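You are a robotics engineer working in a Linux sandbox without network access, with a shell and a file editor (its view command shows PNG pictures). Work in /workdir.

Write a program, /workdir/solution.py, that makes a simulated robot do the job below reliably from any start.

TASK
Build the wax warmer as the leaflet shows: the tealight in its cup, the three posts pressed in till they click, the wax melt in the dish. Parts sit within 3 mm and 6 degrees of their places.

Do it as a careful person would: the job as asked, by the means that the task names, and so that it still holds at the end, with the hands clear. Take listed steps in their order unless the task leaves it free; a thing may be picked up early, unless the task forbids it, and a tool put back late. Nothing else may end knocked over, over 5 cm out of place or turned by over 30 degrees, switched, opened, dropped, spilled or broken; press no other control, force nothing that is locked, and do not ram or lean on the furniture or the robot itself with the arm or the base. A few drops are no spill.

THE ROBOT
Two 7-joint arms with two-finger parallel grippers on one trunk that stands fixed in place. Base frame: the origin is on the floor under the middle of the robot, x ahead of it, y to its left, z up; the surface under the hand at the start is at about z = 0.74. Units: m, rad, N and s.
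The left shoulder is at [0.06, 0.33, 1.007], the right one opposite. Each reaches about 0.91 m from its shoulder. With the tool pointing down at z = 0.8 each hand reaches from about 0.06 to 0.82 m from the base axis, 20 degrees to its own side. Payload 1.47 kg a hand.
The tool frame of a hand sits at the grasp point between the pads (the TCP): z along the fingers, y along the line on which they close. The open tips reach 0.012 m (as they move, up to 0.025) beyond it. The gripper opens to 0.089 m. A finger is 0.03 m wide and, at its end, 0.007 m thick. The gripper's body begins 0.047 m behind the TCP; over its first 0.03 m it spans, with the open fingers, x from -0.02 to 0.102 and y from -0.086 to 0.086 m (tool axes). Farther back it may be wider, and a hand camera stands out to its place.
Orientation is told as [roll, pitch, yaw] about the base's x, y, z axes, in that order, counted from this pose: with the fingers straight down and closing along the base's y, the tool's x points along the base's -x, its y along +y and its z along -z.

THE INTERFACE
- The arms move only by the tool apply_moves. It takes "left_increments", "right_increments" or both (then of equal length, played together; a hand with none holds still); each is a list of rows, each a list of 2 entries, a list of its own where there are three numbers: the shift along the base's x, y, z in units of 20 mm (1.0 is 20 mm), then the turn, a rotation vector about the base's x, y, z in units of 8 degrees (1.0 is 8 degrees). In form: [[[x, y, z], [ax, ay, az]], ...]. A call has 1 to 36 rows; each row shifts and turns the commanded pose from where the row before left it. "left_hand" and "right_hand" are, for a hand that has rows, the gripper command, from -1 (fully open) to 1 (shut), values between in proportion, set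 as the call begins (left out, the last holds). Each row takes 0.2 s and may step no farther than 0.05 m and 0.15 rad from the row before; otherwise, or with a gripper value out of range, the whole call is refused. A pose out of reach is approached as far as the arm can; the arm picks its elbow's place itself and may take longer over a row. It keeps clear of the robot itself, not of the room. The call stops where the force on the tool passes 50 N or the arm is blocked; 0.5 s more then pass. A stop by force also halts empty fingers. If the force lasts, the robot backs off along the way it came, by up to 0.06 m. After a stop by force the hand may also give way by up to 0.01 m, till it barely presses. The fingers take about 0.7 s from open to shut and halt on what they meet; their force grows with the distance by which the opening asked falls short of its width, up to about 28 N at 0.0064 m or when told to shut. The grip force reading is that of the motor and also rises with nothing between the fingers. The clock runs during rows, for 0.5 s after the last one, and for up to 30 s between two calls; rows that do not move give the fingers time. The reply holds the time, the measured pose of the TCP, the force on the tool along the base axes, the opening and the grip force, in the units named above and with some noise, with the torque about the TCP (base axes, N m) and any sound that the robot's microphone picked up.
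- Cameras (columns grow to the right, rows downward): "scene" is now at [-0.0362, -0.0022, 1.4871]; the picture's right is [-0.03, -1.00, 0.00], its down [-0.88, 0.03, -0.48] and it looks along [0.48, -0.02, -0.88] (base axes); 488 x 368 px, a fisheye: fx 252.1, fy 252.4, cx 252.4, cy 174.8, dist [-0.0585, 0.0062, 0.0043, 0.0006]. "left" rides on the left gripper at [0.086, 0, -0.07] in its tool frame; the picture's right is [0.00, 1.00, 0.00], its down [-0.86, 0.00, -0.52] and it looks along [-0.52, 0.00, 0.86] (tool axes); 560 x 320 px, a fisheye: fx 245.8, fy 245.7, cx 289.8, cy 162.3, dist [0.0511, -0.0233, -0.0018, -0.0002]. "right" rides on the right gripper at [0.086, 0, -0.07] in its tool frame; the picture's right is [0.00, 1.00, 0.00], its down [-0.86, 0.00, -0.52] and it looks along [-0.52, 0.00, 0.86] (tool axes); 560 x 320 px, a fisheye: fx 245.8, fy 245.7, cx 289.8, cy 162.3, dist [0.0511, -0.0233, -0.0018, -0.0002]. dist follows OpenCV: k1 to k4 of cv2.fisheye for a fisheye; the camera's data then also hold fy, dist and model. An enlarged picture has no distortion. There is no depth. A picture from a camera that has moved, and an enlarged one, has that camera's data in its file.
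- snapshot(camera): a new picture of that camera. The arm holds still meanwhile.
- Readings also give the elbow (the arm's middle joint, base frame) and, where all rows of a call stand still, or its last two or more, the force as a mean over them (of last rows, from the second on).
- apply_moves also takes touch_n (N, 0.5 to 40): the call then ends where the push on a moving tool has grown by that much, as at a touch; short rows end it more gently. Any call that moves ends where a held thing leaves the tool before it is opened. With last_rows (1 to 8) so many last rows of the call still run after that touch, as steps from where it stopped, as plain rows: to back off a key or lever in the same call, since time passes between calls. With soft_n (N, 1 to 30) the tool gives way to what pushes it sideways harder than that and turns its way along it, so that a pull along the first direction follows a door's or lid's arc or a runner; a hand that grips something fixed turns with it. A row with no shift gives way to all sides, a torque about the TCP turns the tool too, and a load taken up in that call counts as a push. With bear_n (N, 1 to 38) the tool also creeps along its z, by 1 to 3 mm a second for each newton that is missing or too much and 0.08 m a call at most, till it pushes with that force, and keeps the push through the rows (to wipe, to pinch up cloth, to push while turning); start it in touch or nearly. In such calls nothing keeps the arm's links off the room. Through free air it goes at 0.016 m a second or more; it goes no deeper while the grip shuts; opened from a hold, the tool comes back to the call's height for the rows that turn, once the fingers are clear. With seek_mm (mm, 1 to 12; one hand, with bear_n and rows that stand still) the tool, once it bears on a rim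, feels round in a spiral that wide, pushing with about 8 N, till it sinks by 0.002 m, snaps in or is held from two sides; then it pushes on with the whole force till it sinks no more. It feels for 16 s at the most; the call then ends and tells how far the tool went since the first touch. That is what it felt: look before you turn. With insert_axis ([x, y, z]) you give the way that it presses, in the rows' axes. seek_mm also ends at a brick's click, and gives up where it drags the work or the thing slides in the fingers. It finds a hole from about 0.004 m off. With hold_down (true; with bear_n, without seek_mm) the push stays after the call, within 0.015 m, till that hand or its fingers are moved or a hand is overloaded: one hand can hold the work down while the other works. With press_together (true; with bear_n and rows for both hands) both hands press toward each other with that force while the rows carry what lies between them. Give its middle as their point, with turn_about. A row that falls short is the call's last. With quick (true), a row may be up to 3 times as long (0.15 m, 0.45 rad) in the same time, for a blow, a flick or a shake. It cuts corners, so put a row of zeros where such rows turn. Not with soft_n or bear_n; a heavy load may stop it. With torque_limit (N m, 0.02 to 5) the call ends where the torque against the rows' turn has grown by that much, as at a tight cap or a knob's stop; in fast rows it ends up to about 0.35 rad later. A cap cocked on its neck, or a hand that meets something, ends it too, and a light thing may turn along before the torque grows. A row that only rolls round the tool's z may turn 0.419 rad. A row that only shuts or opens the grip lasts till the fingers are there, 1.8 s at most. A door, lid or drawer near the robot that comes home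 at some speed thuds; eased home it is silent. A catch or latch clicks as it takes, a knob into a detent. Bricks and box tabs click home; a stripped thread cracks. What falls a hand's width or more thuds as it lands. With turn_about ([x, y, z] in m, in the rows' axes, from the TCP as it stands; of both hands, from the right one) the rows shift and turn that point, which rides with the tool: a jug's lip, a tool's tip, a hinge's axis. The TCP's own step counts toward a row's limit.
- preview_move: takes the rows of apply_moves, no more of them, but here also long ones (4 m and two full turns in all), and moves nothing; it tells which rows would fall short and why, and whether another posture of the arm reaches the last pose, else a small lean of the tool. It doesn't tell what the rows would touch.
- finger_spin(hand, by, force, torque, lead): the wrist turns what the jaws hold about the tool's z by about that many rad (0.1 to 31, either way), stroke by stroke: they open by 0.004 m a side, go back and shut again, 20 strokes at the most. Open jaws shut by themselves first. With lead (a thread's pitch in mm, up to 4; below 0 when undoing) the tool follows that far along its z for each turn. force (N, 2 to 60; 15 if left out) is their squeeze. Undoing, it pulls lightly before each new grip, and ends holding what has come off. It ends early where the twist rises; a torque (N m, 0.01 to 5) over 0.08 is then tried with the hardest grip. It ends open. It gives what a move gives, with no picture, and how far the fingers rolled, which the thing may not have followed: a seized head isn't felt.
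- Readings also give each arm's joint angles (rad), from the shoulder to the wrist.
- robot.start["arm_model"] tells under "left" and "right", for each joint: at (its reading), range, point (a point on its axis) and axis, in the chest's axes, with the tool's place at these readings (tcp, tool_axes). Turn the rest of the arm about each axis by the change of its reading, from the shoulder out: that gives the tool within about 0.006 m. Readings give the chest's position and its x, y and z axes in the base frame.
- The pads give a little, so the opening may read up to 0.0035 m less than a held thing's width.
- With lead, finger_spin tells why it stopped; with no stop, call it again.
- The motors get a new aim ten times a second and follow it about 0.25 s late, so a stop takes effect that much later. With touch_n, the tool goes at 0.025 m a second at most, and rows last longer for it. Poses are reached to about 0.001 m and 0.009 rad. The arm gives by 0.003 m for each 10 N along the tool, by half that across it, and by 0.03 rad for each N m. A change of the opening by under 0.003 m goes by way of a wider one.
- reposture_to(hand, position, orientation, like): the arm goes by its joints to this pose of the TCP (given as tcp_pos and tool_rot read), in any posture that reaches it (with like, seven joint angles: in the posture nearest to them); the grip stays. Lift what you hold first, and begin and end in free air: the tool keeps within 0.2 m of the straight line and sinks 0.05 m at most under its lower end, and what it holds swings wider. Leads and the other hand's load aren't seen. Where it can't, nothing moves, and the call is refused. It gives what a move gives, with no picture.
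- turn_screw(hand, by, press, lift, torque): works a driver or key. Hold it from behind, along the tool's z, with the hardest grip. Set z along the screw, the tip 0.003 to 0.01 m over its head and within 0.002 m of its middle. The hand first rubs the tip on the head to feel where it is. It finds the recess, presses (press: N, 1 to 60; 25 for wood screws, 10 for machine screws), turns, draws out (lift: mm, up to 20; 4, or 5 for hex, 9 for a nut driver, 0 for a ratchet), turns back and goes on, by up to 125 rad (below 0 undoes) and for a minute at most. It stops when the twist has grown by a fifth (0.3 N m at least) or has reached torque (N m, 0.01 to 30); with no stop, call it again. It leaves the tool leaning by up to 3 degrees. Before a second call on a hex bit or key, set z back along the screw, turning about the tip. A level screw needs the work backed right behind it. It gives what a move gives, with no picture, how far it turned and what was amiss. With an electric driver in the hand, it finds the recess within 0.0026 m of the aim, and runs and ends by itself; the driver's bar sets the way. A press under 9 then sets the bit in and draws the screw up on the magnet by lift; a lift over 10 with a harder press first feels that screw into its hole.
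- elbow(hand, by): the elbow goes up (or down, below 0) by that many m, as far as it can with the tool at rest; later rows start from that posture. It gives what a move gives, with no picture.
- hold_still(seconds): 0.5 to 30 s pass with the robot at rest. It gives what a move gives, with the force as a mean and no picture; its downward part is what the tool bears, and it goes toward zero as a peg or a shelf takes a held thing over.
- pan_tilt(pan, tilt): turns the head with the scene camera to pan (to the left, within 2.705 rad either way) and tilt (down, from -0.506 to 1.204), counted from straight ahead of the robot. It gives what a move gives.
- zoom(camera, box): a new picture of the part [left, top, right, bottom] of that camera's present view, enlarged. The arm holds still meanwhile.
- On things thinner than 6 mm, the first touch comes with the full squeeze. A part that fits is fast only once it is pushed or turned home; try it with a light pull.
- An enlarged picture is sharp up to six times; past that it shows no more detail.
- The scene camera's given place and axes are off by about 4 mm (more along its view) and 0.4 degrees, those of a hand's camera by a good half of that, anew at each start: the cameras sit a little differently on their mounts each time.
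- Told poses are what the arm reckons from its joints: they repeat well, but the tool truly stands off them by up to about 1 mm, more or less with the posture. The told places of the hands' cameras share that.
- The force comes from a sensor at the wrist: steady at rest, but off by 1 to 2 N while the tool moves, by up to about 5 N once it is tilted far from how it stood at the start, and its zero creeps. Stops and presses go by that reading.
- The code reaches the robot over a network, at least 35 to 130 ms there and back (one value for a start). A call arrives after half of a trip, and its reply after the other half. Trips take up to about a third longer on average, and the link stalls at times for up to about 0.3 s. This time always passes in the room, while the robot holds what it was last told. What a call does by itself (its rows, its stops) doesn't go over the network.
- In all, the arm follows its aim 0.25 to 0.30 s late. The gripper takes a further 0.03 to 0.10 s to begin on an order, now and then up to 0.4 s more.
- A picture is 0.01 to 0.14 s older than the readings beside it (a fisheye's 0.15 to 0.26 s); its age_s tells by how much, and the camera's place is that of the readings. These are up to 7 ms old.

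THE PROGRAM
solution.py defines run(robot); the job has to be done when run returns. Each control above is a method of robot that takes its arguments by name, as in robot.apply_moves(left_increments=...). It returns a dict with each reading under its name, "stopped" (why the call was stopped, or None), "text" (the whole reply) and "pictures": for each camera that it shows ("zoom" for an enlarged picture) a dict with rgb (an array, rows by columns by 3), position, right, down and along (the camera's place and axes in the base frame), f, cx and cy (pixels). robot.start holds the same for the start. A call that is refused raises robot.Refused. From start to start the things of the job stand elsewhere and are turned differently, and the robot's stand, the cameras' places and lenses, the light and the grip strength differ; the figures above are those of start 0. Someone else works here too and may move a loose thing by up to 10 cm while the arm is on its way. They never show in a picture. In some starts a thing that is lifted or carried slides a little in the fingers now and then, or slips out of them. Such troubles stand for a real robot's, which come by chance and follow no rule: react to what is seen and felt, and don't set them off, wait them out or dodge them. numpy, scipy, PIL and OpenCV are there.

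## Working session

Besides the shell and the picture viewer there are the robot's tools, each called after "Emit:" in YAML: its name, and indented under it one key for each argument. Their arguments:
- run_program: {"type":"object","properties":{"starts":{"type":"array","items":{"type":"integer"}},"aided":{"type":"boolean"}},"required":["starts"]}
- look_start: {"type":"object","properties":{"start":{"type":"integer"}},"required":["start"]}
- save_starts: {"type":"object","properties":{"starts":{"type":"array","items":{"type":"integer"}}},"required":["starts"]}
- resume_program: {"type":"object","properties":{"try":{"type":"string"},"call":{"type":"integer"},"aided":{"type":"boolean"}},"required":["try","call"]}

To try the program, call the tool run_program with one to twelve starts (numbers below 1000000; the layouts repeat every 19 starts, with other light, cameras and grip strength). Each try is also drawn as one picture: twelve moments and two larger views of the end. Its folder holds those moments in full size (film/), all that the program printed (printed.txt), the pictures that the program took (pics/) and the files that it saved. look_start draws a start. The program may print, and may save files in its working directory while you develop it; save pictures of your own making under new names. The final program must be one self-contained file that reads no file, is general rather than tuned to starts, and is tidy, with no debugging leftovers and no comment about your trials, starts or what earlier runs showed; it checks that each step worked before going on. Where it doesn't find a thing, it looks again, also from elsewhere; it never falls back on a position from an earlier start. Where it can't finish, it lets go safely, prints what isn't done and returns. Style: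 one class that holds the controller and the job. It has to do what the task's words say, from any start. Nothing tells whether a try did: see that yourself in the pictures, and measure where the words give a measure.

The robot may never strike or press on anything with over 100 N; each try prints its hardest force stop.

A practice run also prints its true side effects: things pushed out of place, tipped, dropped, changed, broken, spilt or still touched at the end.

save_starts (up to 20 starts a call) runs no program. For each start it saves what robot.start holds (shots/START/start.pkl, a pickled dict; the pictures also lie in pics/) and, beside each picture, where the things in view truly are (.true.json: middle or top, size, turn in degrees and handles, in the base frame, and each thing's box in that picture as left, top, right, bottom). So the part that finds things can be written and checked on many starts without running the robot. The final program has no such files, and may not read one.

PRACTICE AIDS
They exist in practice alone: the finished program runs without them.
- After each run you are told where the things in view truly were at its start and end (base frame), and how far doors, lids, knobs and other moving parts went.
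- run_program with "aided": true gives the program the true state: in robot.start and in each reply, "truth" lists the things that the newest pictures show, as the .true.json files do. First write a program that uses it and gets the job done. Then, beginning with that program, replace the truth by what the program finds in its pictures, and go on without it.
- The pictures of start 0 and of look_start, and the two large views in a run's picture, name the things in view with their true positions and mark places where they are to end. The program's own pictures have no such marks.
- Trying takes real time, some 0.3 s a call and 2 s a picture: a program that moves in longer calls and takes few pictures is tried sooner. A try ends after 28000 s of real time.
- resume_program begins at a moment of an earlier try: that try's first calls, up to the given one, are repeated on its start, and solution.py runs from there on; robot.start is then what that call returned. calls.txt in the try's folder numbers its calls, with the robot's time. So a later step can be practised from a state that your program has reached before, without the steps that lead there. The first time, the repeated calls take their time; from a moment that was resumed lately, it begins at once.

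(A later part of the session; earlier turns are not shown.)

Emit:
run_program:
  starts: [95,96,97,98,99,100,101,102,103,113]
  aided: true

```text
start 95: the program ran to its end; ended at 470 s after 252 calls; force stops 0; side effects: none; picture: runs/029_start95/film.png
truly, at the start (base frame, m): warmer base middle [0.655, -0.103, 0.76], turned -94.0 degrees; amber candle cup middle [0.505, -0.095, 0.747], turned -131.0 degrees; white tealight middle [0.765, -0.175, 0.752], turned -157.0 degrees; three-armed ring middle [0.471, 0.113, 0.745], turned -80.0 degrees; melt dish middle [0.728, -0.25, 0.761], turned 161.0 degrees; flower wax melt middle [0.533, -0.288, 0.749], turned -140.0 degrees; brass post middle [0.737, 0.165, 0.794], turned 90.0 degrees; brass post middle [0.737, 0.105, 0.794], turned 90.0 degrees; brass post middle [0.737, 0.045, 0.794], turned 90.0 degrees; dish board middle [0.675, -0.335, 0.744], turned -90.0 degrees; post board middle [0.675, 0.105, 0.754], turned -90.0 degrees; teal t-shirt middle [0.673, 0.434, 0.79], its own corners (two of the hem, then the upper outer ends) [[0.772, 0.391, 0.746], [0.74, 0.41, 0.745], [0.77, 0.474, 0.775], [0.77, 0.459, 0.748]], the middle of its top edge [0.615, 0.456, 0.822], 12% lying open; washing basket middle [0.67, 0.44, 0.782], turned -90.0 degrees
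truly, at the end (base frame, m): warmer base middle [0.655, -0.103, 0.76], turned -94.0 degrees; amber candle cup middle [0.654, -0.103, 0.773], turned -136.0 degrees; white tealight middle [0.654, -0.103, 0.782], turned -144.0 degrees; three-armed ring middle [0.666, -0.104, 0.849], turned -94.0 degrees; melt dish middle [0.656, -0.103, 0.859], turned -173.0 degrees; flower wax melt middle [0.655, -0.102, 0.867], turned -125.0 degrees; brass post middle [0.63, -0.139, 0.812], turned 55.0 degrees; brass post middle [0.698, -0.106, 0.812], turned 71.0 degrees; brass post middle [0.636, -0.063, 0.812], turned 101.0 degrees; teal t-shirt middle [0.673, 0.434, 0.79], its own corners (two of the hem, then the upper outer ends) [[0.772, 0.391, 0.746], [0.74, 0.41, 0.745], [0.77, 0.474, 0.775], [0.77, 0.459, 0.748]], the middle of its top edge [0.615, 0.456, 0.822], 12% lying open; washing basket middle [0.67, 0.44, 0.782], turned -90.0 degrees; dish board middle [0.675, -0.335, 0.744], turned -90.0 degrees
The wax warmer is built.

start 96: the program ran to its end; ended at 483 s after 263 calls; force stops 0; side effects: none; picture: runs/029_start96/film.png
truly, at the start (base frame, m): warmer base middle [0.563, -0.018, 0.76], turned 57.0 degrees; amber candle cup middle [0.597, -0.157, 0.756], turned -135.0 degrees; white tealight middle [0.72, -0.347, 0.757], turned 46.0 degrees; three-armed ring middle [0.574, 0.192, 0.754], turned -61.0 degrees; melt dish middle [0.422, -0.228, 0.752], turned -124.0 degrees; flower wax melt middle [0.577, -0.324, 0.758], turned -24.0 degrees; brass post middle [0.687, 0.265, 0.794], turned 90.0 degrees; brass post middle [0.687, 0.205, 0.794], turned 90.0 degrees; brass post middle [0.687, 0.145, 0.794], turned 90.0 degrees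; dish board middle [0.625, -0.235, 0.744], turned -90.0 degrees; teal t-shirt middle [0.623, 0.534, 0.79], its own corners (two of the hem, then the upper outer ends) [[0.722, 0.491, 0.746], [0.69, 0.51, 0.745], [0.72, 0.574, 0.775], [0.72, 0.559, 0.748]], the middle of its top edge [0.564, 0.556, 0.822], 12% lying open; washing basket middle [0.62, 0.54, 0.782], turned -90.0 degrees
truly, at the end (base frame, m): warmer base middle [0.563, -0.018, 0.76], turned 57.0 degrees; amber candle cup middle [0.562, -0.018, 0.773], turned -106.0 degrees; white tealight middle [0.563, -0.018, 0.782], turned 121.0 degrees; three-armed ring middle [0.572, -0.013, 0.849], turned -63.0 degrees; melt dish middle [0.563, -0.017, 0.859], turned -112.0 degrees; flower wax melt middle [0.564, -0.017, 0.867], turned -4.0 degrees; brass post middle [0.561, -0.062, 0.812], turned 57.0 degrees; brass post middle [0.602, 0.002, 0.812], turned 72.0 degrees; brass post middle [0.526, 0.006, 0.812], turned 72.0 degrees; teal t-shirt middle [0.623, 0.534, 0.79], its own corners (two of the hem, then the upper outer ends) [[0.722, 0.491, 0.746], [0.69, 0.51, 0.745], [0.72, 0.574, 0.775], [0.72, 0.559, 0.748]], the middle of its top edge [0.564, 0.556, 0.822], 12% lying open; washing basket middle [0.62, 0.54, 0.782], turned -90.0 degrees; folded teal t-shirt middle [0.679, -0.579, 0.769], turned -89.0 degrees; dish board middle [0.625, -0.235, 0.744], turned -90.0 degrees; folded teal t-shirt middle [0.696, -0.574, 0.749], turned -91.0 degrees; post board middle [0.625, 0.205, 0.754], turned -90.0 degrees
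The wax warmer is built.

start 97: the program ran to its end; ended at 477 s after 254 calls; force stops 0; side effects: none; picture: runs/029_start97/film.png
truly, at the start (base frame, m): warmer base middle [0.662, 0.005, 0.76], turned 89.0 degrees; amber candle cup middle [0.616, -0.121, 0.756], turned -177.0 degrees; white tealight middle [0.675, -0.265, 0.761], turned -147.0 degrees; three-armed ring middle [0.507, 0.049, 0.745], turned 94.0 degrees; melt dish middle [0.893, -0.201, 0.752], turned 34.0 degrees; flower wax melt middle [0.502, -0.273, 0.755], turned -65.0 degrees; brass post middle [0.687, 0.315, 0.794], turned 90.0 degrees; brass post middle [0.687, 0.255, 0.794], turned 90.0 degrees; brass post middle [0.687, 0.195, 0.794], turned 90.0 degrees; post board middle [0.625, 0.255, 0.754], turned -90.0 degrees; dish board middle [0.599, -0.207, 0.744], turned -75.0 degrees
truly, at the end (base frame, m): warmer base middle [0.662, 0.005, 0.76], turned 89.0 degrees; amber candle cup middle [0.662, 0.005, 0.773], turned -177.0 degrees; white tealight middle [0.662, 0.005, 0.782], turned -133.0 degrees; three-armed ring middle [0.651, 0.005, 0.849], turned 89.0 degrees; melt dish middle [0.662, 0.005, 0.859], turned 60.0 degrees; flower wax melt middle [0.661, 0.005, 0.867], turned -119.0 degrees; brass post middle [0.684, 0.043, 0.812], turned 44.0 degrees; brass post middle [0.683, -0.033, 0.812], turned 76.0 degrees; brass post middle [0.618, 0.006, 0.812], turned 74.0 degrees; teal t-shirt middle [0.623, 0.584, 0.79], its own corners (two of the hem, then the upper outer ends) [[0.722, 0.541, 0.746], [0.69, 0.56, 0.745], [0.72, 0.624, 0.775], [0.72, 0.609, 0.748]], the middle of its top edge [0.564, 0.606, 0.822], 12% lying open; folded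 teal t-shirt middle [0.679, -0.529, 0.769], turned -89.0 degrees; washing basket middle [0.62, 0.59, 0.782], turned -90.0 degrees; folded teal t-shirt middle [0.696, -0.524, 0.749], turned -91.0 degrees; post board middle [0.625, 0.255, 0.754], turned -90.0 degrees; dish board middle [0.599, -0.207, 0.744], turned -75.0 degrees
The wax warmer is built.

start 98: the program ran to its end; ended at 511 s after 271 calls; force stops 0; side effects: none; picture: runs/029_start98/film.png
truly, at the start (base frame, m): warmer base middle [0.621, 0.005, 0.76], turned -98.0 degrees; amber candle cup middle [0.464, -0.068, 0.747], turned -118.0 degrees; white tealight middle [0.603, -0.116, 0.752], turned -108.0 degrees; three-armed ring middle [0.517, 0.185, 0.752], turned 32.0 degrees; melt dish middle [0.704, -0.319, 0.761], turned -57.0 degrees; flower wax melt middle [0.684, -0.233, 0.758], turned -168.0 degrees; brass post middle [0.687, 0.265, 0.794], turned 90.0 degrees; brass post middle [0.687, 0.205, 0.794], turned 90.0 degrees; brass post middle [0.687, 0.145, 0.794], turned 90.0 degrees; dish board middle [0.64, -0.246, 0.744], turned -92.0 degrees; post board middle [0.625, 0.205, 0.754], turned -90.0 degrees
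truly, at the end (base frame, m): warmer base middle [0.621, 0.005, 0.76], turned -99.0 degrees; amber candle cup middle [0.621, 0.006, 0.773], turned -118.0 degrees; white tealight middle [0.622, 0.005, 0.782], turned -132.0 degrees; three-armed ring middle [0.615, -0.003, 0.849], turned 142.0 degrees; melt dish middle [0.622, 0.006, 0.859], turned -20.0 degrees; flower wax melt middle [0.622, 0.006, 0.867], turned -144.0 degrees; brass post middle [0.605, 0.046, 0.812], turned 67.0 degrees; brass post middle [0.665, -0.001, 0.812], turned 66.0 degrees; brass post middle [0.594, -0.029, 0.812], turned 67.0 degrees; teal t-shirt middle [0.623, 0.534, 0.79], its own corners (two of the hem, then the upper outer ends) [[0.722, 0.491, 0.746], [0.69, 0.51, 0.745], [0.72, 0.574, 0.775], [0.72, 0.559, 0.748]], the middle of its top edge [0.564, 0.556, 0.822], 12% lying open; washing basket middle [0.62, 0.54, 0.782], turned -90.0 degrees; folded teal t-shirt middle [0.679, -0.579, 0.769], turned -89.0 degrees; dish board middle [0.64, -0.246, 0.744], turned -92.0 degrees; folded teal t-shirt middle [0.696, -0.574, 0.749], turned -91.0 degrees; post board middle [0.625, 0.205, 0.754], turned -90.0 degrees
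The wax warmer is built.

start 99: the program ran to its end; ended at 482 s after 251 calls; force stops 0; side effects: none; picture: runs/029_start99/film.png
truly, at the start (base frame, m): warmer base middle [0.742, -0.137, 0.76], turned 1.0 degrees; amber candle cup middle [0.559, -0.314, 0.753], turned -81.0 degrees; white tealight middle [0.527, -0.15, 0.752], turned 159.0 degrees; three-armed ring middle [0.591, 0.017, 0.754], turned -17.0 degrees; melt dish middle [0.568, -0.45, 0.753], turned -105.0 degrees; flower wax melt middle [0.683, -0.457, 0.749], turned 67.0 degrees; brass post middle [0.737, 0.165, 0.794], turned 90.0 degrees; brass post middle [0.737, 0.105, 0.794], turned 90.0 degrees; brass post middle [0.737, 0.045, 0.794], turned 90.0 degrees; post board middle [0.675, 0.105, 0.754], turned -90.0 degrees
truly, at the end (base frame, m): warmer base middle [0.742, -0.137, 0.76], turned 1.0 degrees; amber candle cup middle [0.742, -0.137, 0.773], turned -5.0 degrees; white tealight middle [0.742, -0.136, 0.782], turned 143.0 degrees; three-armed ring middle [0.752, -0.142, 0.849], turned -120.0 degrees; melt dish middle [0.743, -0.136, 0.859], turned -76.0 degrees; flower wax melt middle [0.742, -0.137, 0.867], turned 165.0 degrees; brass post middle [0.742, -0.093, 0.812], turned 91.0 degrees; brass post middle [0.78, -0.158, 0.812], turned 90.0 degrees; brass post middle [0.704, -0.159, 0.812], turned 91.0 degrees; teal t-shirt middle [0.673, 0.434, 0.79], its own corners (two of the hem, then the upper outer ends) [[0.772, 0.391, 0.746], [0.74, 0.41, 0.745], [0.77, 0.474, 0.775], [0.77, 0.459, 0.748]], the middle of its top edge [0.615, 0.456, 0.822], 12% lying open; washing basket middle [0.67, 0.44, 0.782], turned -90.0 degrees; dish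 board middle [0.675, -0.335, 0.744], turned -90.0 degrees
The wax warmer is built.

start 100: the program ran to its end; ended at 481 s after 268 calls; force stops 0; side effects: none; picture: runs/029_start100/film.png
truly, at the start (base frame, m): warmer base middle [0.456, 0.028, 0.76], turned -24.0 degrees; amber candle cup middle [0.458, -0.278, 0.753], turned -63.0 degrees; white tealight middle [0.556, -0.214, 0.761], turned -161.0 degrees; three-armed ring middle [0.489, 0.255, 0.754], turned -17.0 degrees; melt dish middle [0.642, -0.21, 0.761], turned -100.0 degrees; flower wax melt middle [0.627, 0.037, 0.749], turned 15.0 degrees; brass post middle [0.637, 0.315, 0.794], turned 90.0 degrees; brass post middle [0.637, 0.255, 0.794], turned 90.0 degrees; brass post middle [0.637, 0.195, 0.794], turned 90.0 degrees; teal t-shirt middle [0.573, 0.584, 0.79], its own corners (two of the hem, then the upper outer ends) [[0.672, 0.541, 0.746], [0.64, 0.56, 0.745], [0.67, 0.624, 0.775], [0.67, 0.609, 0.748]], the middle of its top edge [0.514, 0.606, 0.822], 12% lying open; dish board middle [0.57, -0.197, 0.744], turned -88.0 degrees; washing basket middle [0.57, 0.59, 0.782], turned -90.0 degrees; wax warmer leaflet middle [0.803, -0.038, 0.873], turned -94.0 degrees
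truly, at the end (base frame, m): warmer base middle [0.456, 0.028, 0.76], turned -24.0 degrees; amber candle cup middle [0.455, 0.028, 0.773], turned -21.0 degrees; white tealight middle [0.456, 0.028, 0.782], turned -138.0 degrees; three-armed ring middle [0.461, 0.038, 0.849], turned -24.0 degrees; melt dish middle [0.456, 0.028, 0.859], turned -34.0 degrees; flower wax melt middle [0.457, 0.028, 0.867], turned 6.0 degrees; brass post middle [0.482, -0.007, 0.812], turned 62.0 degrees; brass post middle [0.412, 0.023, 0.812], turned 51.0 degrees; brass post middle [0.473, 0.068, 0.812], turned 67.0 degrees; teal t-shirt middle [0.573, 0.584, 0.79], its own corners (two of the hem, then the upper outer ends) [[0.672, 0.541, 0.746], [0.64, 0.56, 0.745], [0.67, 0.624, 0.775], [0.67, 0.609, 0.748]], the middle of its top edge [0.514, 0.606, 0.822], 12% lying open; folded teal t-shirt middle [0.629, -0.529, 0.769], turned -89.0 degrees; washing basket middle [0.57, 0.59, 0.782], turned -90.0 degrees; folded teal t-shirt middle [0.646, -0.524, 0.749], turned -91.0 degrees; post board middle [0.575, 0.255, 0.754], turned -90.0 degrees; dish board middle [0.57, -0.197, 0.744], turned -88.0 degrees
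The wax warmer is built.

start 101: the program ran to its end; ended at 498 s after 266 calls; force stops 0; side effects: none; picture: runs/029_start101/film.png
truly, at the start (base frame, m): warmer base middle [0.582, -0.036, 0.76], turned 106.0 degrees; amber candle cup middle [0.711, -0.236, 0.756], turned 138.0 degrees; white tealight middle [0.642, -0.397, 0.757], turned 90.0 degrees; three-armed ring middle [0.614, 0.192, 0.754], turned 174.0 degrees; melt dish middle [0.557, -0.181, 0.758], turned 135.0 degrees; flower wax melt middle [0.418, -0.191, 0.749], turned 78.0 degrees; brass post middle [0.687, 0.215, 0.794], turned 90.0 degrees; brass post middle [0.687, 0.155, 0.794], turned 90.0 degrees; brass post middle [0.687, 0.095, 0.794], turned 90.0 degrees; dish board middle [0.625, -0.285, 0.744], turned -90.0 degrees; teal t-shirt middle [0.623, 0.484, 0.79], its own corners (two of the hem, then the upper outer ends) [[0.722, 0.441, 0.746], [0.69, 0.46, 0.745], [0.72, 0.524, 0.775], [0.72, 0.509, 0.748]], the middle of its top edge [0.565, 0.506, 0.822], 12% lying open; washing basket middle [0.62, 0.49, 0.782], turned -90.0 degrees; folded teal t-shirt middle [0.679, -0.629, 0.769], turned -89.0 degrees
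truly, at the end (base frame, m): warmer base middle [0.582, -0.036, 0.76], turned 106.0 degrees; amber candle cup middle [0.582, -0.037, 0.773], turned 124.0 degrees; white tealight middle [0.581, -0.036, 0.782], turned 121.0 degrees; three-armed ring middle [0.571, -0.04, 0.849], turned 106.0 degrees; melt dish middle [0.582, -0.036, 0.859], turned 150.0 degrees; flower wax melt middle [0.582, -0.036, 0.867], turned 91.0 degrees; brass post middle [0.592, 0.006, 0.812], turned 76.0 degrees; brass post middle [0.614, -0.067, 0.812], turned 61.0 degrees; brass post middle [0.54, -0.049, 0.812], turned 61.0 degrees; teal t-shirt middle [0.623, 0.484, 0.79], its own corners (two of the hem, then the upper outer ends) [[0.722, 0.441, 0.746], [0.69, 0.46, 0.745], [0.72, 0.524, 0.775], [0.72, 0.509, 0.748]], the middle of its top edge [0.565, 0.506, 0.822], 12% lying open; washing basket middle [0.62, 0.49, 0.782], turned -90.0 degrees; dish board middle [0.625, -0.285, 0.744], turned -90.0 degrees; folded teal t-shirt middle [0.679, -0.629, 0.769], turned -89.0 degrees; folded teal t-shirt middle [0.696, -0.624, 0.749], turned -91.0 degrees; post board middle [0.625, 0.155, 0.754], turned -90.0 degrees
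The wax warmer is built.

start 102: the program ran to its end; ended at 594 s after 331 calls; force stops 0; side effects: none; picture: runs/029_start102/film.png
truly, at the start (base frame, m): warmer base middle [0.572, 0.077, 0.76], turned -97.0 degrees; amber candle cup middle [0.557, -0.094, 0.756], turned -76.0 degrees; white tealight middle [0.528, -0.224, 0.761], turned 46.0 degrees; three-armed ring middle [0.385, 0.19, 0.745], turned 77.0 degrees; melt dish middle [0.396, -0.051, 0.752], turned 149.0 degrees; flower wax melt middle [0.439, -0.132, 0.749], turned 44.0 degrees; brass post middle [0.637, 0.365, 0.794], turned 90.0 degrees; brass post middle [0.637, 0.305, 0.794], turned 90.0 degrees; brass post middle [0.637, 0.245, 0.794], turned 90.0 degrees; post board middle [0.575, 0.305, 0.754], turned -90.0 degrees; dish board middle [0.575, -0.135, 0.744], turned -90.0 degrees; teal t-shirt middle [0.573, 0.634, 0.79], its own corners (two of the hem, then the upper outer ends) [[0.672, 0.591, 0.746], [0.64, 0.61, 0.745], [0.67, 0.674, 0.775], [0.67, 0.659, 0.748]], the middle of its top edge [0.514, 0.656, 0.822], 12% lying open; washing basket middle [0.57, 0.64, 0.782], turned -90.0 degrees
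truly, at the end (base frame, m): warmer base middle [0.572, 0.077, 0.76], turned -96.0 degrees; amber candle cup middle [0.571, 0.078, 0.773], turned -67.0 degrees; white tealight middle [0.572, 0.077, 0.782], turned 71.0 degrees; three-armed ring middle [0.568, 0.087, 0.849], turned 24.0 degrees; melt dish middle [0.573, 0.077, 0.859], turned 173.0 degrees; flower wax melt middle [0.572, 0.077, 0.867], turned 68.0 degrees; brass post middle [0.554, 0.117, 0.812], turned 86.0 degrees; brass post middle [0.546, 0.042, 0.812], turned 54.0 degrees; brass post middle [0.615, 0.072, 0.812], turned 84.0 degrees; folded teal t-shirt middle [0.629, -0.479, 0.769], turned -89.0 degrees; folded teal t-shirt middle [0.646, -0.474, 0.749], turned -91.0 degrees; post board middle [0.575, 0.305, 0.754], turned -90.0 degrees; teal t-shirt middle [0.573, 0.634, 0.79], its own corners (two of the hem, then the upper outer ends) [[0.672, 0.591, 0.746], [0.64, 0.61, 0.745], [0.67, 0.674, 0.775], [0.67, 0.659, 0.748]], the middle of its top edge [0.514, 0.656, 0.822], 12% lying open; washing basket middle [0.57, 0.64, 0.782], turned -90.0 degrees; dish board middle [0.575, -0.135, 0.744], turned -90.0 degrees
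The wax warmer is built.

start 103: the program ran to its end; ended at 494 s after 266 calls; force stops 0; side effects: none; picture: runs/029_start103/film.png
truly, at the start (base frame, m): warmer base middle [0.461, 0.006, 0.76], turned -10.0 degrees; amber candle cup middle [0.643, -0.287, 0.756], turned -172.0 degrees; white tealight middle [0.557, -0.354, 0.761], turned -125.0 degrees; three-armed ring middle [0.499, 0.219, 0.75], turned 62.0 degrees; melt dish middle [0.727, -0.337, 0.761], turned -46.0 degrees; flower wax melt middle [0.67, -0.09, 0.749], turned -131.0 degrees; brass post middle [0.687, 0.265, 0.794], turned 90.0 degrees; brass post middle [0.687, 0.205, 0.794], turned 90.0 degrees; brass post middle [0.687, 0.145, 0.794], turned 90.0 degrees; dish board middle [0.626, -0.279, 0.744], turned -88.0 degrees; teal t-shirt middle [0.623, 0.534, 0.79], its own corners (two of the hem, then the upper outer ends) [[0.722, 0.491, 0.746], [0.69, 0.51, 0.745], [0.72, 0.574, 0.775], [0.72, 0.559, 0.748]], the middle of its top edge [0.564, 0.556, 0.822], 12% lying open; washing basket middle [0.62, 0.54, 0.782], turned -90.0 degrees; folded teal t-shirt middle [0.679, -0.579, 0.769], turned -89.0 degrees; folded teal t-shirt middle [0.696, -0.574, 0.749], turned -91.0 degrees
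truly, at the end (base frame, m): warmer base middle [0.461, 0.005, 0.76], turned -10.0 degrees; amber candle cup middle [0.461, 0.005, 0.773], turned -134.0 degrees; white tealight middle [0.461, 0.006, 0.782], turned -89.0 degrees; three-armed ring middle [0.463, 0.016, 0.849], turned -10.0 degrees; melt dish middle [0.461, 0.005, 0.859], turned -15.0 degrees; flower wax melt middle [0.461, 0.006, 0.867], turned -115.0 degrees; brass post middle [0.468, 0.049, 0.812], turned 37.0 degrees; brass post middle [0.494, -0.023, 0.812], turned 65.0 degrees; brass post middle [0.419, -0.01, 0.812], turned 65.0 degrees; teal t-shirt middle [0.623, 0.534, 0.79], its own corners (two of the hem, then the upper outer ends) [[0.722, 0.491, 0.746], [0.69, 0.51, 0.745], [0.72, 0.574, 0.775], [0.72, 0.559, 0.748]], the middle of its top edge [0.564, 0.556, 0.822], 12% lying open; washing basket middle [0.62, 0.54, 0.782], turned -90.0 degrees; dish board middle [0.626, -0.279, 0.744], turned -88.0 degrees; folded teal t-shirt middle [0.679, -0.579, 0.769], turned -89.0 degrees; folded teal t-shirt middle [0.696, -0.574, 0.749], turned -91.0 degrees; post board middle [0.625, 0.205, 0.754], turned -90.0 degrees
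The wax warmer is built.

start 113: the program ran to its end; ended at 534 s after 268 calls; force stops 0; side effects: none; picture: runs/029_start113/film.png
truly, at the start (base frame, m): warmer base middle [0.714, -0.028, 0.76], turned 100.0 degrees; amber candle cup middle [0.566, -0.202, 0.755], turned -105.0 degrees; white tealight middle [0.727, -0.333, 0.761], turned 53.0 degrees; three-armed ring middle [0.565, 0.016, 0.745], turned 121.0 degrees; melt dish middle [0.526, -0.337, 0.752], turned -75.0 degrees; flower wax melt middle [0.679, -0.188, 0.758], turned -170.0 degrees; brass post middle [0.737, 0.265, 0.794], turned 90.0 degrees; brass post middle [0.737, 0.205, 0.794], turned 90.0 degrees; brass post middle [0.737, 0.145, 0.794], turned 90.0 degrees; dish board middle [0.667, -0.258, 0.744], turned -96.0 degrees; teal t-shirt middle [0.673, 0.534, 0.79], its own corners (two of the hem, then the upper outer ends) [[0.773, 0.491, 0.746], [0.74, 0.509, 0.745], [0.77, 0.574, 0.775], [0.77, 0.559, 0.748]], the middle of its top edge [0.615, 0.556, 0.822], 12% lying open; washing basket middle [0.67, 0.54, 0.782], turned -90.0 degrees; folded teal t-shirt middle [0.729, -0.579, 0.769], turned -89.0 degrees; folded teal t-shirt middle [0.746, -0.574, 0.749], turned -91.0 degrees
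truly, at the end (base frame, m): warmer base middle [0.714, -0.028, 0.76], turned 100.0 degrees; amber candle cup middle [0.714, -0.028, 0.773], turned -36.0 degrees; white tealight middle [0.714, -0.028, 0.782], turned 81.0 degrees; three-armed ring middle [0.704, -0.03, 0.849], turned 100.0 degrees; melt dish middle [0.715, -0.028, 0.859], turned -20.0 degrees; flower wax melt middle [0.715, -0.028, 0.867], turned -155.0 degrees; brass post middle [0.729, 0.013, 0.812], turned 70.0 degrees; brass post middle [0.671, -0.036, 0.812], turned 70.0 degrees; brass post middle [0.742, -0.062, 0.812], turned 70.0 degrees; teal t-shirt middle [0.673, 0.534, 0.79], its own corners (two of the hem, then the upper outer ends) [[0.773, 0.491, 0.746], [0.74, 0.509, 0.745], [0.77, 0.574, 0.775], [0.77, 0.559, 0.748]], the middle of its top edge [0.615, 0.556, 0.822], 12% lying open; washing basket middle [0.67, 0.54, 0.782], turned -90.0 degrees; dish board middle [0.667, -0.258, 0.744], turned -96.0 degrees; folded teal t-shirt middle [0.729, -0.579, 0.769], turned -89.0 degrees; folded teal t-shirt middle [0.746, -0.574, 0.749], turned -91.0 degrees; post board middle [0.675, 0.205, 0.754], turned -90.0 degrees
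The wax warmer is built.
```

```bash
cd /workdir; ./brief.sh runs/029_* | grep -v "down post gap 0 short \(9\|10\)" | cut -d' ' -f2- | cut -c1-120 | awk '/^runs/{n=0} n++<16'
```

```text
runs/029_start100 579s c268
c234 check 0.006358098988181319 | err [ 44.6 -31.9 0.3] tilt 0.6 0 yaw -1.8 v052
c236 SETBACK the melt has moved
c268 VERDICT OK cu 1.0,-0,0 te 0.0,0,0 ri 0.2,0,0 di 0.0,0,0 me 1.0,0,0 po -0.4,0,0 po 0.3,0,0 po -0.5,0,0 t 480.6
runs/029_start101 632s c266
c119 spot post 0.33 | err [ 2.3 -0.1 -0.4] tilt 0.7 0
c266 VERDICT OK cu 1.0,-0,0 te 1.0,0,0 ri 0.7,0,0 di 0.0,0,0 me 0.0,0,0 po -0.8,0,0 po 0.6,0,0 po -0.0,0,0 t 498.1
runs/029_start102 714s c331
c187 held 0.30 0.60 0,0,0 [ 0.1 -0.3 -0. ] | err [1.1 0.2 0.7] tilt 1.0 0 yaw -7.4 v040
c189 down False gap 0.0 short 12.6 [0.2, 0.2, 0.5]
c196 down False gap 0.0 short 13.0 [-0.2, 0.4, 0.2]
c203 down False gap 0.0 short 12.7 [0.1, 0.2, 0.6]
c210 held 0.33 0.61 0,0,0 [ 1.3 -0.2 -2. ] | err [-0.2 0.7 0.6] tilt 0.8 0 yaw -6.2 v048
c214 SETBACK the ring doesn't go in
c233 SETBACK stopped in row 12 (left hand): the held thing left the tool; the commanded pose is now the measured one
c323 press [-0.001 0.001 -0. ] 0 [-0.2, -0.2, 0.7]
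c331 VERDICT OK cu 1.4,-0,0 te 0.0,0,0 ri -0.2,0,0 di 1.0,0,0 me 0.0,0,0 po -0.1,0,0 po -0.4,0,0 po -0.7,0,0 t 594.2
runs/029_start103 608s c266
c120 spot post 0.33 | err [ 5.4 2.2 -0.5] tilt 0.4 0
c266 VERDICT OK cu 0.0,-0,0 te 1.0,0,0 ri 0.2,0,0 di 0.0,0,0 me 1.0,0,0 po 0.6,0,0 po -0.7,0,0 po 0.6,0,0 t 494.2
runs/029_start113 640s c268
c20 spot cup 0.33
c20 spot tealight 0.63 | err [-175. 136.4 8.9] tilt 39.0 0
c24 spot cup 0.33
c177 check 0.019122319856287963 | err [ 59.7 -16.2 0.1] tilt 0.2 0 yaw -3.5 v038
c179 SETBACK the ring has moved
c268 VERDICT OK cu 0.0,-0,0 te 0.0,0,0 ri -0.8,0,0 di 1.0,0,0 me 1.0,0,0 po -0.3,0,0 po -0.3,0,0 po 0.0,0,0 t 534.2
runs/029_start95 567s c252
c252 VERDICT OK cu 1.0,-0,0 te 1.0,0,0 ri 0.0,0,0 di 1.0,0,0 me 1.0,0,0 po -0.2,0,0 po -0.9,0,0 po 0.3,0,0 t 470.1
runs/029_start96 612s c263
c148 spot post 0.33 | err [ 2.6 2.4 -0.4] tilt 0.7 0
c263 VERDICT OK cu 1.0,-0,0 te 0.0,0,0 ri -0.7,0,0 di 1.0,0,0 me 1.4,0,0 po 0.0,0,0 po -0.2,0,0 po 0.1,0,0 t 483.0
runs/029_start97 589s c254
c95 held 0.58 1.01 26,0,0 [ 1.7 -0.9 -26. ] | err [-2.9 -0.3 -2. ] tilt 1.1 0 v019
c97 down post gap 0 short -3.0 snap [-2.5, 1.4, 0.5]
c123 held 0.60 1.12 20,0,0 [ 1.3 -0.7 -20.7] | err [-1.2 -0.6 0.2] tilt 0.6 0 v026
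c152 held 0.55 1.09 0,0,0 [0. 0.1 0.1] | err [-3.1 -0.7 -0.2] tilt 0.2 1 v033
c154 down post gap 0 short 8.8 [0.1, -0.3, -1.1]
c199 plan right True 1 6.6 lean 40 40 cost 0.0
c242 held 0.54 1.14 0,0,0 [ 1. 0.9 -0. ] | err [ 0.1 -0.6 -0.5] tilt 0.9 2 yaw 8.8 v054
c254 VERDICT OK cu 0.0,-0,0 te 0.0,0,0 ri 0.0,0,0 di 0.0,0,0 me 1.0,0,0 po -0.1,0,0 po -0.6,0,0 po 0.0,0,0 t 476.8
runs/029_start98 614s c271
c29 check 0.013950872748384757 | err [-51.6 -51.1 0.6] tilt 0.4 0 v003
c31 SETBACK the cup has moved
c230 held 0.65 1.23 0,0,0 [ 0. -0.1 -4.3] | err [-1. 0. -0.9] tilt 0.3 1 v049
c271 VERDICT OK cu 1.0,-0,0 te 1.0,0,0 ri -1.0,0,0 di 1.4,0,0 me 1.4,0,0 po 0.0,0,0 po 0.4,0,0 po -0.6,0,0 t 510.8
runs/029_start99 568s c251
c83 plan right True 1 5.2 lean 30 30 cost 0.0
c251 VERDICT OK cu 0.0,-0,0 te 1.0,0,0 ri 0.2,0,0 di 1.4,0,0 me 0.0,0,0 po 0.0,0,0 po -0.6,0,0 po -0.1,0,0 t 481.6
```

```bash
cd /workdir && ls && wc -l src/*.py && cat make.sh && cat src/a_geom.py src/b_shapes.py src/c_cam.py
```

```text
F.pkl
brief.sh
bundle.py
debug_tail.py
dev.py
ed.py
fing.py
h_drop.py
h_flip.py
h_resume.py
h_trace.py
lib0.py
m2.py
m3.py
m4.py
m5.py
m6.py
m7.py
make.sh
measure.py
mont.py
o1
o2
old
pics
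runs
shots
side.py
solution.py
src
start0
stats.py
t1.py
t10.py
t11.py
t2.py
t3.py
t4.py
t5.py
t6.py
t7.py
t8.py
t9.py
tab.py
   77 src/a_geom.py
  128 src/b_shapes.py
   55 src/c_cam.py
   82 src/d_fit.py
  263 src/e_find.py
  178 src/f_arm.py
  677 src/g_job.py
 1460 total
#!/bin/bash
cd /workdir
if [ "$1" = final ]; then cat src/*.py | grep -v '# DEBUG$' > solution.py; else cat src/*.py debug_tail.py $1 > solution.py; fi
python -c "import ast;ast.parse(open('solution.py').read())"; wc -l solution.py
"""Builds the wax warmer: cup, tealight, three posts, ring, dish and wax melt, in that order.

Poses are 4 x 4 matrices in the base frame. A part's origin is the middle of its underside and
its z is its axis. Lengths are in m, except in the shape tables, which are in mm.
"""
from contextlib import suppress
from functools import cache
from itertools import product
from types import SimpleNamespace as Record

import cv2
import numpy as np
from scipy import ndimage
from scipy.spatial.transform import Rotation

MM = 0.001
UP = np.array([0.0, 0.0, 1.0])
TABLE_Z = 0.74
BOARD_THICKNESS = 0.009
SLIDE = 0.25  # the share of its height by which a held part may sink in the fingers


# ---------------------------------------------------------------------------- poses

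def pose(position=(0, 0, 0), turn=(0, 0, 0)):
    """A pose from a position and either a rotation vector or a rotation matrix."""
    result = np.eye(4)
    result[:3, :3] = turn if np.ndim(turn) == 2 else Rotation.from_rotvec(turn).as_matrix()
    result[:3, 3] = position
    return result


def inverse(frame):
    return pose(-frame[:3, :3].T @ frame[:3, 3], frame[:3, :3].T)


def transform(frame, points):
    return np.asarray(points) @ frame[:3, :3].T + frame[:3, 3]


def shifted(frame, shift):
    return pose(frame[:3, 3] + shift, frame[:3, :3])


def difference(start, end):
    """The shift and the rotation vector, in base axes, that lead from one pose to another."""
    turn = Rotation.from_matrix(end[:3, :3] @ start[:3, :3].T).as_rotvec()
    return end[:3, 3] - start[:3, 3], turn


def between(start, end, share):
    shift, turn = difference(start, end)
    return pose(start[:3, 3] + share * shift, pose(turn=share * turn)[:3, :3] @ start[:3, :3])


def unit(vectors):
    return vectors / (np.linalg.norm(vectors, axis=-1, keepdims=True) + 1e-12)


def angle(first, second):
    return np.degrees(np.arccos(np.clip(np.dot(first, second), -1, 1)))


def pointed(frame, axis):
    """The pose turned the shortest way so that its z lies along the axis."""
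    turn = unit(np.cross(frame[:3, 2], axis) + 1e-9 * frame[:3, 0]) * np.radians(angle(frame[:3, 2], axis))
    return pose(frame[:3, 3], pose(turn=turn)[:3, :3] @ frame[:3, :3])


def yawed(degrees):
    return pose(turn=UP * np.radians(degrees))


def hand_pose(position, heading, lean):
    """A tool pose with the camera toward the heading and the fingers leaning that way (degrees)."""
    tipped = pose(turn=(0, -np.radians(lean), 0)) @ pose(turn=(np.pi, 0, 0))
    return pose(position) @ yawed(heading) @ tipped


# ---------------------------------------------------------------------------- shapes

GRID_MM = 0.25
GRID_MARGIN_MM = 30


def lathe(profile, edges, places=((0, 0, 0),), ripple=0.0):
    """Solids of revolution: an (r, z) outline, its corners that show as edges, where copies stand."""
    profile = np.array(profile, float)
    rows, columns = ((profile.max(axis=0)[::-1] + 2 * GRID_MARGIN_MM) / GRID_MM).astype(int)
    free = np.ones((rows, columns), np.uint8)
    cv2.fillPoly(free, [np.round((profile + (0, GRID_MARGIN_MM)) / GRID_MM).astype(np.int32)], 0)
    grid = (ndimage.distance_transform_edt(free) - ndimage.distance_transform_edt(1 - free)) * GRID_MM * MM
    return [Record(profile=profile * MM, edges=edges, grid=grid, ripple=ripple * MM, at=np.array(at) * MM)
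            for at in places]


def placed(shape, offset):
    return [Record(**{**vars(solid), "at": solid.at + offset}) for solid in shape]


def triple(radius, height):
    return [(radius * np.cos(turn), radius * np.sin(turn), height) for turn in np.radians([0, 120, 240])]


SHAPES = {
    "base": (lathe([(0, 0), (61, 0), (63, 3.7), (63, 24.6), (61.5, 26), (0, 26)], [3])
             + lathe([(23.9, 0), (26.6, 0), (26.7, 4.6), (25.3, 5), (23.7, 3.6)], [0, 1, 2, 4], [(0, 0, 26)])
             + lathe([(5.35, 0), (8.55, 0), (8.65, 13.6), (7, 14.2), (5.3, 12.2)], [0, 1, 2, 4], triple(44, 26))),
    "cup": lathe([(0, 0), (21.8, 0), (23, 1.2), (23, 14.4), (22.4, 15), (21.1, 15), (19.65, 13.5), (19.65, 3), (0, 3)],
                 [2, 3, 5, 6]),
    "tealight": lathe([(0, 0), (18, 0), (19, 1), (19, 18), (0.9, 18.5), (0.9, 25), (0, 25)], [2, 3]),
    "post": lathe([(0, 0), (4, 0), (5, 1), (5, 78), (3, 78), (3, 85.5), (1.2, 91), (0, 91)], [2, 3, 4, 6]),
    "ring": (lathe([(22.2, 0), (27.4, 0), (27.4, 9.4), (23.2, 10), (22.1, 8.8)], [0, 1, 2, 4])
             + lathe([(4.5, 0), (7.7, 0.4), (7.7, 9.4), (4.3, 10), (3.55, 9.2), (3.55, 1)], [1, 2, 4], triple(44, 0))
             + lathe([(0, 0), (4.5, 0), (4.5, 7), (0, 7)], [], triple(32, 0))),
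    "dish": lathe([(0, 0), (19, 0), (21.2, 2), (21.2, 7), (26.5, 7), (29, 11), (29, 23.2), (28.4, 24), (26, 24),
                   (21, 11), (0, 11)], [1, 4, 5, 7, 8, 9]),
    "melt": lathe([(0, 0), (15.5, 0), (16.3, 1), (16.3, 13), (10, 16.5), (0, 18.5)], [2, 3], ripple=0.7),
    "holder": lathe([(6, 0), (12, 0), (12, 19.2), (11.2, 20), (7.1, 20), (6, 19)], [2, 4]),
}

# colour: middle and tolerance of log(red / green), log(green / blue) and log(brightness).
# width: across the grip. tips: heights for the fingertips on the part, the best first.
# guard: how high the fingertips must stay on the seated part. step: the turn that leaves it alike.
KINDS = {
    "base": Record(colour=((0.04, 0.08, 5.3), (0.10, 0.12, 0.7))),
    "cup": Record(colour=((0.72, 0.95, 4.2), (0.25, 0.55, 0.9)), width=46, tips=(4, 7, 10.5), guard=6, step=15),
    "tealight": Record(colour=((0.03, 0.08, 5.4), (0.10, 0.12, 0.6)), width=38, tips=(8, 11.5), guard=12.5, step=15),
    "post": Record(colour=((0.42, 1.20, 4.3), (0.20, 0.60, 1.0)), width=10, tips=(36, 50), guard=16, step=15),
    "ring": Record(colour=((0.08, 0.10, 3.8), (0.18, 0.24, 0.85)), width=55, tips=(2, 4), guard=-50, step=120),
    "dish": Record(colour=((-0.52, 0.02, 4.5), (0.38, 0.15, 1.0)), width=58, tips=(12, 16), guard=11, step=15),
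    "melt": Record(colour=((0.60, -0.20, 4.8), (0.32, 0.20, 1.0)), width=33.5, tips=(6.5, 4.5), guard=14, step=15),
}


def distance_to(shape, points):
    """The distance from points in a part's frame to its surface, below zero inside it."""
    result = np.full(points.shape[:-1], np.inf)
    for solid in shape:
        radius = np.hypot(points[..., 0] - solid.at[0], points[..., 1] - solid.at[1])
        height = points[..., 2] - solid.at[2] + GRID_MARGIN_MM * MM
        row = np.clip(height / (GRID_MM * MM) + 0.5, 0, solid.grid.shape[0] - 1).astype(int)
        column = np.clip(radius / (GRID_MM * MM) + 0.5, 0, solid.grid.shape[1] - 1).astype(int)
        result = np.minimum(result, solid.grid[row, column])
    return result


def circle_edge(solid, corner):
    radius, height = solid.profile[corner]
    turns = np.linspace(0, 2 * np.pi, int(16 * np.sqrt(radius / MM)), endpoint=False)

    def at(turn):
        reach = radius + solid.ripple * np.abs(np.cos(4 * turn))
        return np.stack([reach * np.cos(turn), reach * np.sin(turn), np.full_like(turn, height)], axis=1)

    return at(turns) + solid.at, unit(at(turns + 0.01) - at(turns - 0.01))


def side_edges(solid, eye):
    """The straight lines along which the outer walls turn away from the eye."""
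    eye = eye - solid.at
    for low, high in zip(solid.profile, solid.profile[1:]):
        widening, rise = high - low
        if rise < 3.5 * MM:
            continue
        cosine = (low[0] + widening / rise * (eye[2] - low[1])) / (np.hypot(eye[0], eye[1]) + 1e-9)
        for side in (-1, 1) if abs(cosine) < 1 else ():
            turn = np.arctan2(eye[1], eye[0]) + side * np.arccos(cosine)
            rim = low + np.linspace(0.1, 0.9, int(2 + rise / (3 * MM)))[:, None] * (high - low)
            rim[:, 0] += solid.ripple * 2 / 3
            points = np.stack([rim[:, 0] * np.cos(turn), rim[:, 0] * np.sin(turn), rim[:, 1]], axis=1)
            yield points + solid.at, np.tile(unit(points[-1] - points[0]), (len(points), 1))


def outline(shape, eye):
    """Points and tangents of the edges that show from the eye, all in the part's frame."""
    if isinstance(shape, tuple):
        return shape
    pieces = [circle_edge(solid, corner) for solid in shape for corner in solid.edges]
    pieces += [edge for solid in shape if solid.edges for edge in side_edges(solid, eye)]
    points, tangents = (np.concatenate(column) for column in zip(*pieces))
    shows = ~behind_shape(shape, points, eye)
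    return points[shows], tangents[shows]


def behind_shape(shape, points, eye):
    hidden = np.zeros(len(points), bool)
    rays = unit(eye - points)
    for solid in shape:
        radius, height = solid.profile.max(axis=0)
        enter, leave = span_in_box(solid.at - (radius, radius, 0), solid.at + (radius, radius, height), points, rays)
        meets = (leave > enter + 0.5 * MM) & ~hidden
        if not meets.any():
            continue
        steps = enter[meets, None] + (leave - enter)[meets, None] * np.linspace(0.02, 0.98, 24)
        along = points[meets, None] + steps[..., None] * rays[meets, None]
        hidden[meets] = distance_to([solid], along).min(axis=1) < -0.4 * MM
    return hidden


def span_in_box(low, high, points, rays):
    """How far along each ray it enters and leaves a box; it misses where it leaves first."""
    rays = np.where(np.abs(rays) < 1e-9, 1e-9, rays)
    first, second = (low - points) / rays, (high - points) / rays
    return np.maximum(np.minimum(first, second).max(axis=1), 0), np.maximum(first, second).min(axis=1)


# ---------------------------------------------------------------------------- pictures

WOOD_HUE = (0.173, 0.303)


def tints(rgb):
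    logs = np.log(rgb + 12)
    return np.stack([logs[..., 0] - logs[..., 1], logs[..., 1] - logs[..., 2], logs.mean(axis=-1)], axis=-1)


def make_camera(picture):
    """A camera's true pose in its told frame, and the gains that take its colour cast off the wooden table."""
    casts = tints(cv2.blur(np.asarray(picture["rgb"], np.float32), (5, 5)))[..., :2] - WOOD_HUE
    wooden = np.all(np.abs(casts) < 0.11, axis=-1)
    red, yellow = np.median(casts[wooden], axis=0) if wooden.mean() > 0.1 else (0, 0)
    return Record(correction=np.eye(4), gains=np.exp(np.float32([-red, 0, yellow])))


def make_view(picture, camera):
    axes = np.stack([picture["right"], picture["down"], picture["along"]], axis=1)
    told = pose(picture["position"], Rotation.from_matrix(axes).as_matrix())
    return Record(
        rgb=cv2.GaussianBlur(np.asarray(picture["rgb"], np.float32) * camera.gains, (0, 0), 0.7),
        frame=told @ camera.correction,
        focal=np.array([picture["f"], picture.get("fy", picture["f"])]),
        centre=np.array([picture["cx"], picture["cy"]]),
        dist=np.array(picture["dist"]) if picture.get("model") == "fisheye" else None,
        screens=[])


def project(view, points):
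    local = transform(inverse(view.frame), points)
    if view.dist is None:
        return local[..., :2] / np.maximum(local[..., 2:], MM) * view.focal + view.centre
    radius = np.linalg.norm(local[..., :2], axis=-1, keepdims=True) + 1e-12
    off_axis = np.arctan2(radius, local[..., 2:])
    bent = off_axis * np.polyval([*view.dist[::-1], 1], np.minimum(off_axis, 1.4) ** 2)
    return local[..., :2] / radius * bent * view.focal + view.centre


def pixel_size(view, point):
    return abs(transform(inverse(view.frame), point)[2]) / view.focal[0]


def sample(image, pixels):
    """The image's values at an array of pixels."""
    flat = np.asarray(pixels, np.float32).reshape(len(pixels), -1, 2)
    values = cv2.remap(image, flat, None, cv2.INTER_LINEAR, borderMode=cv2.BORDER_REPLICATE)
    return values.reshape(pixels.shape[:-1] + image.shape[2:])


def in_picture(view, pixels, margin=3):
    return np.all((pixels > margin) & (pixels < np.array(view.rgb.shape[1::-1]) - margin), axis=-1)
```

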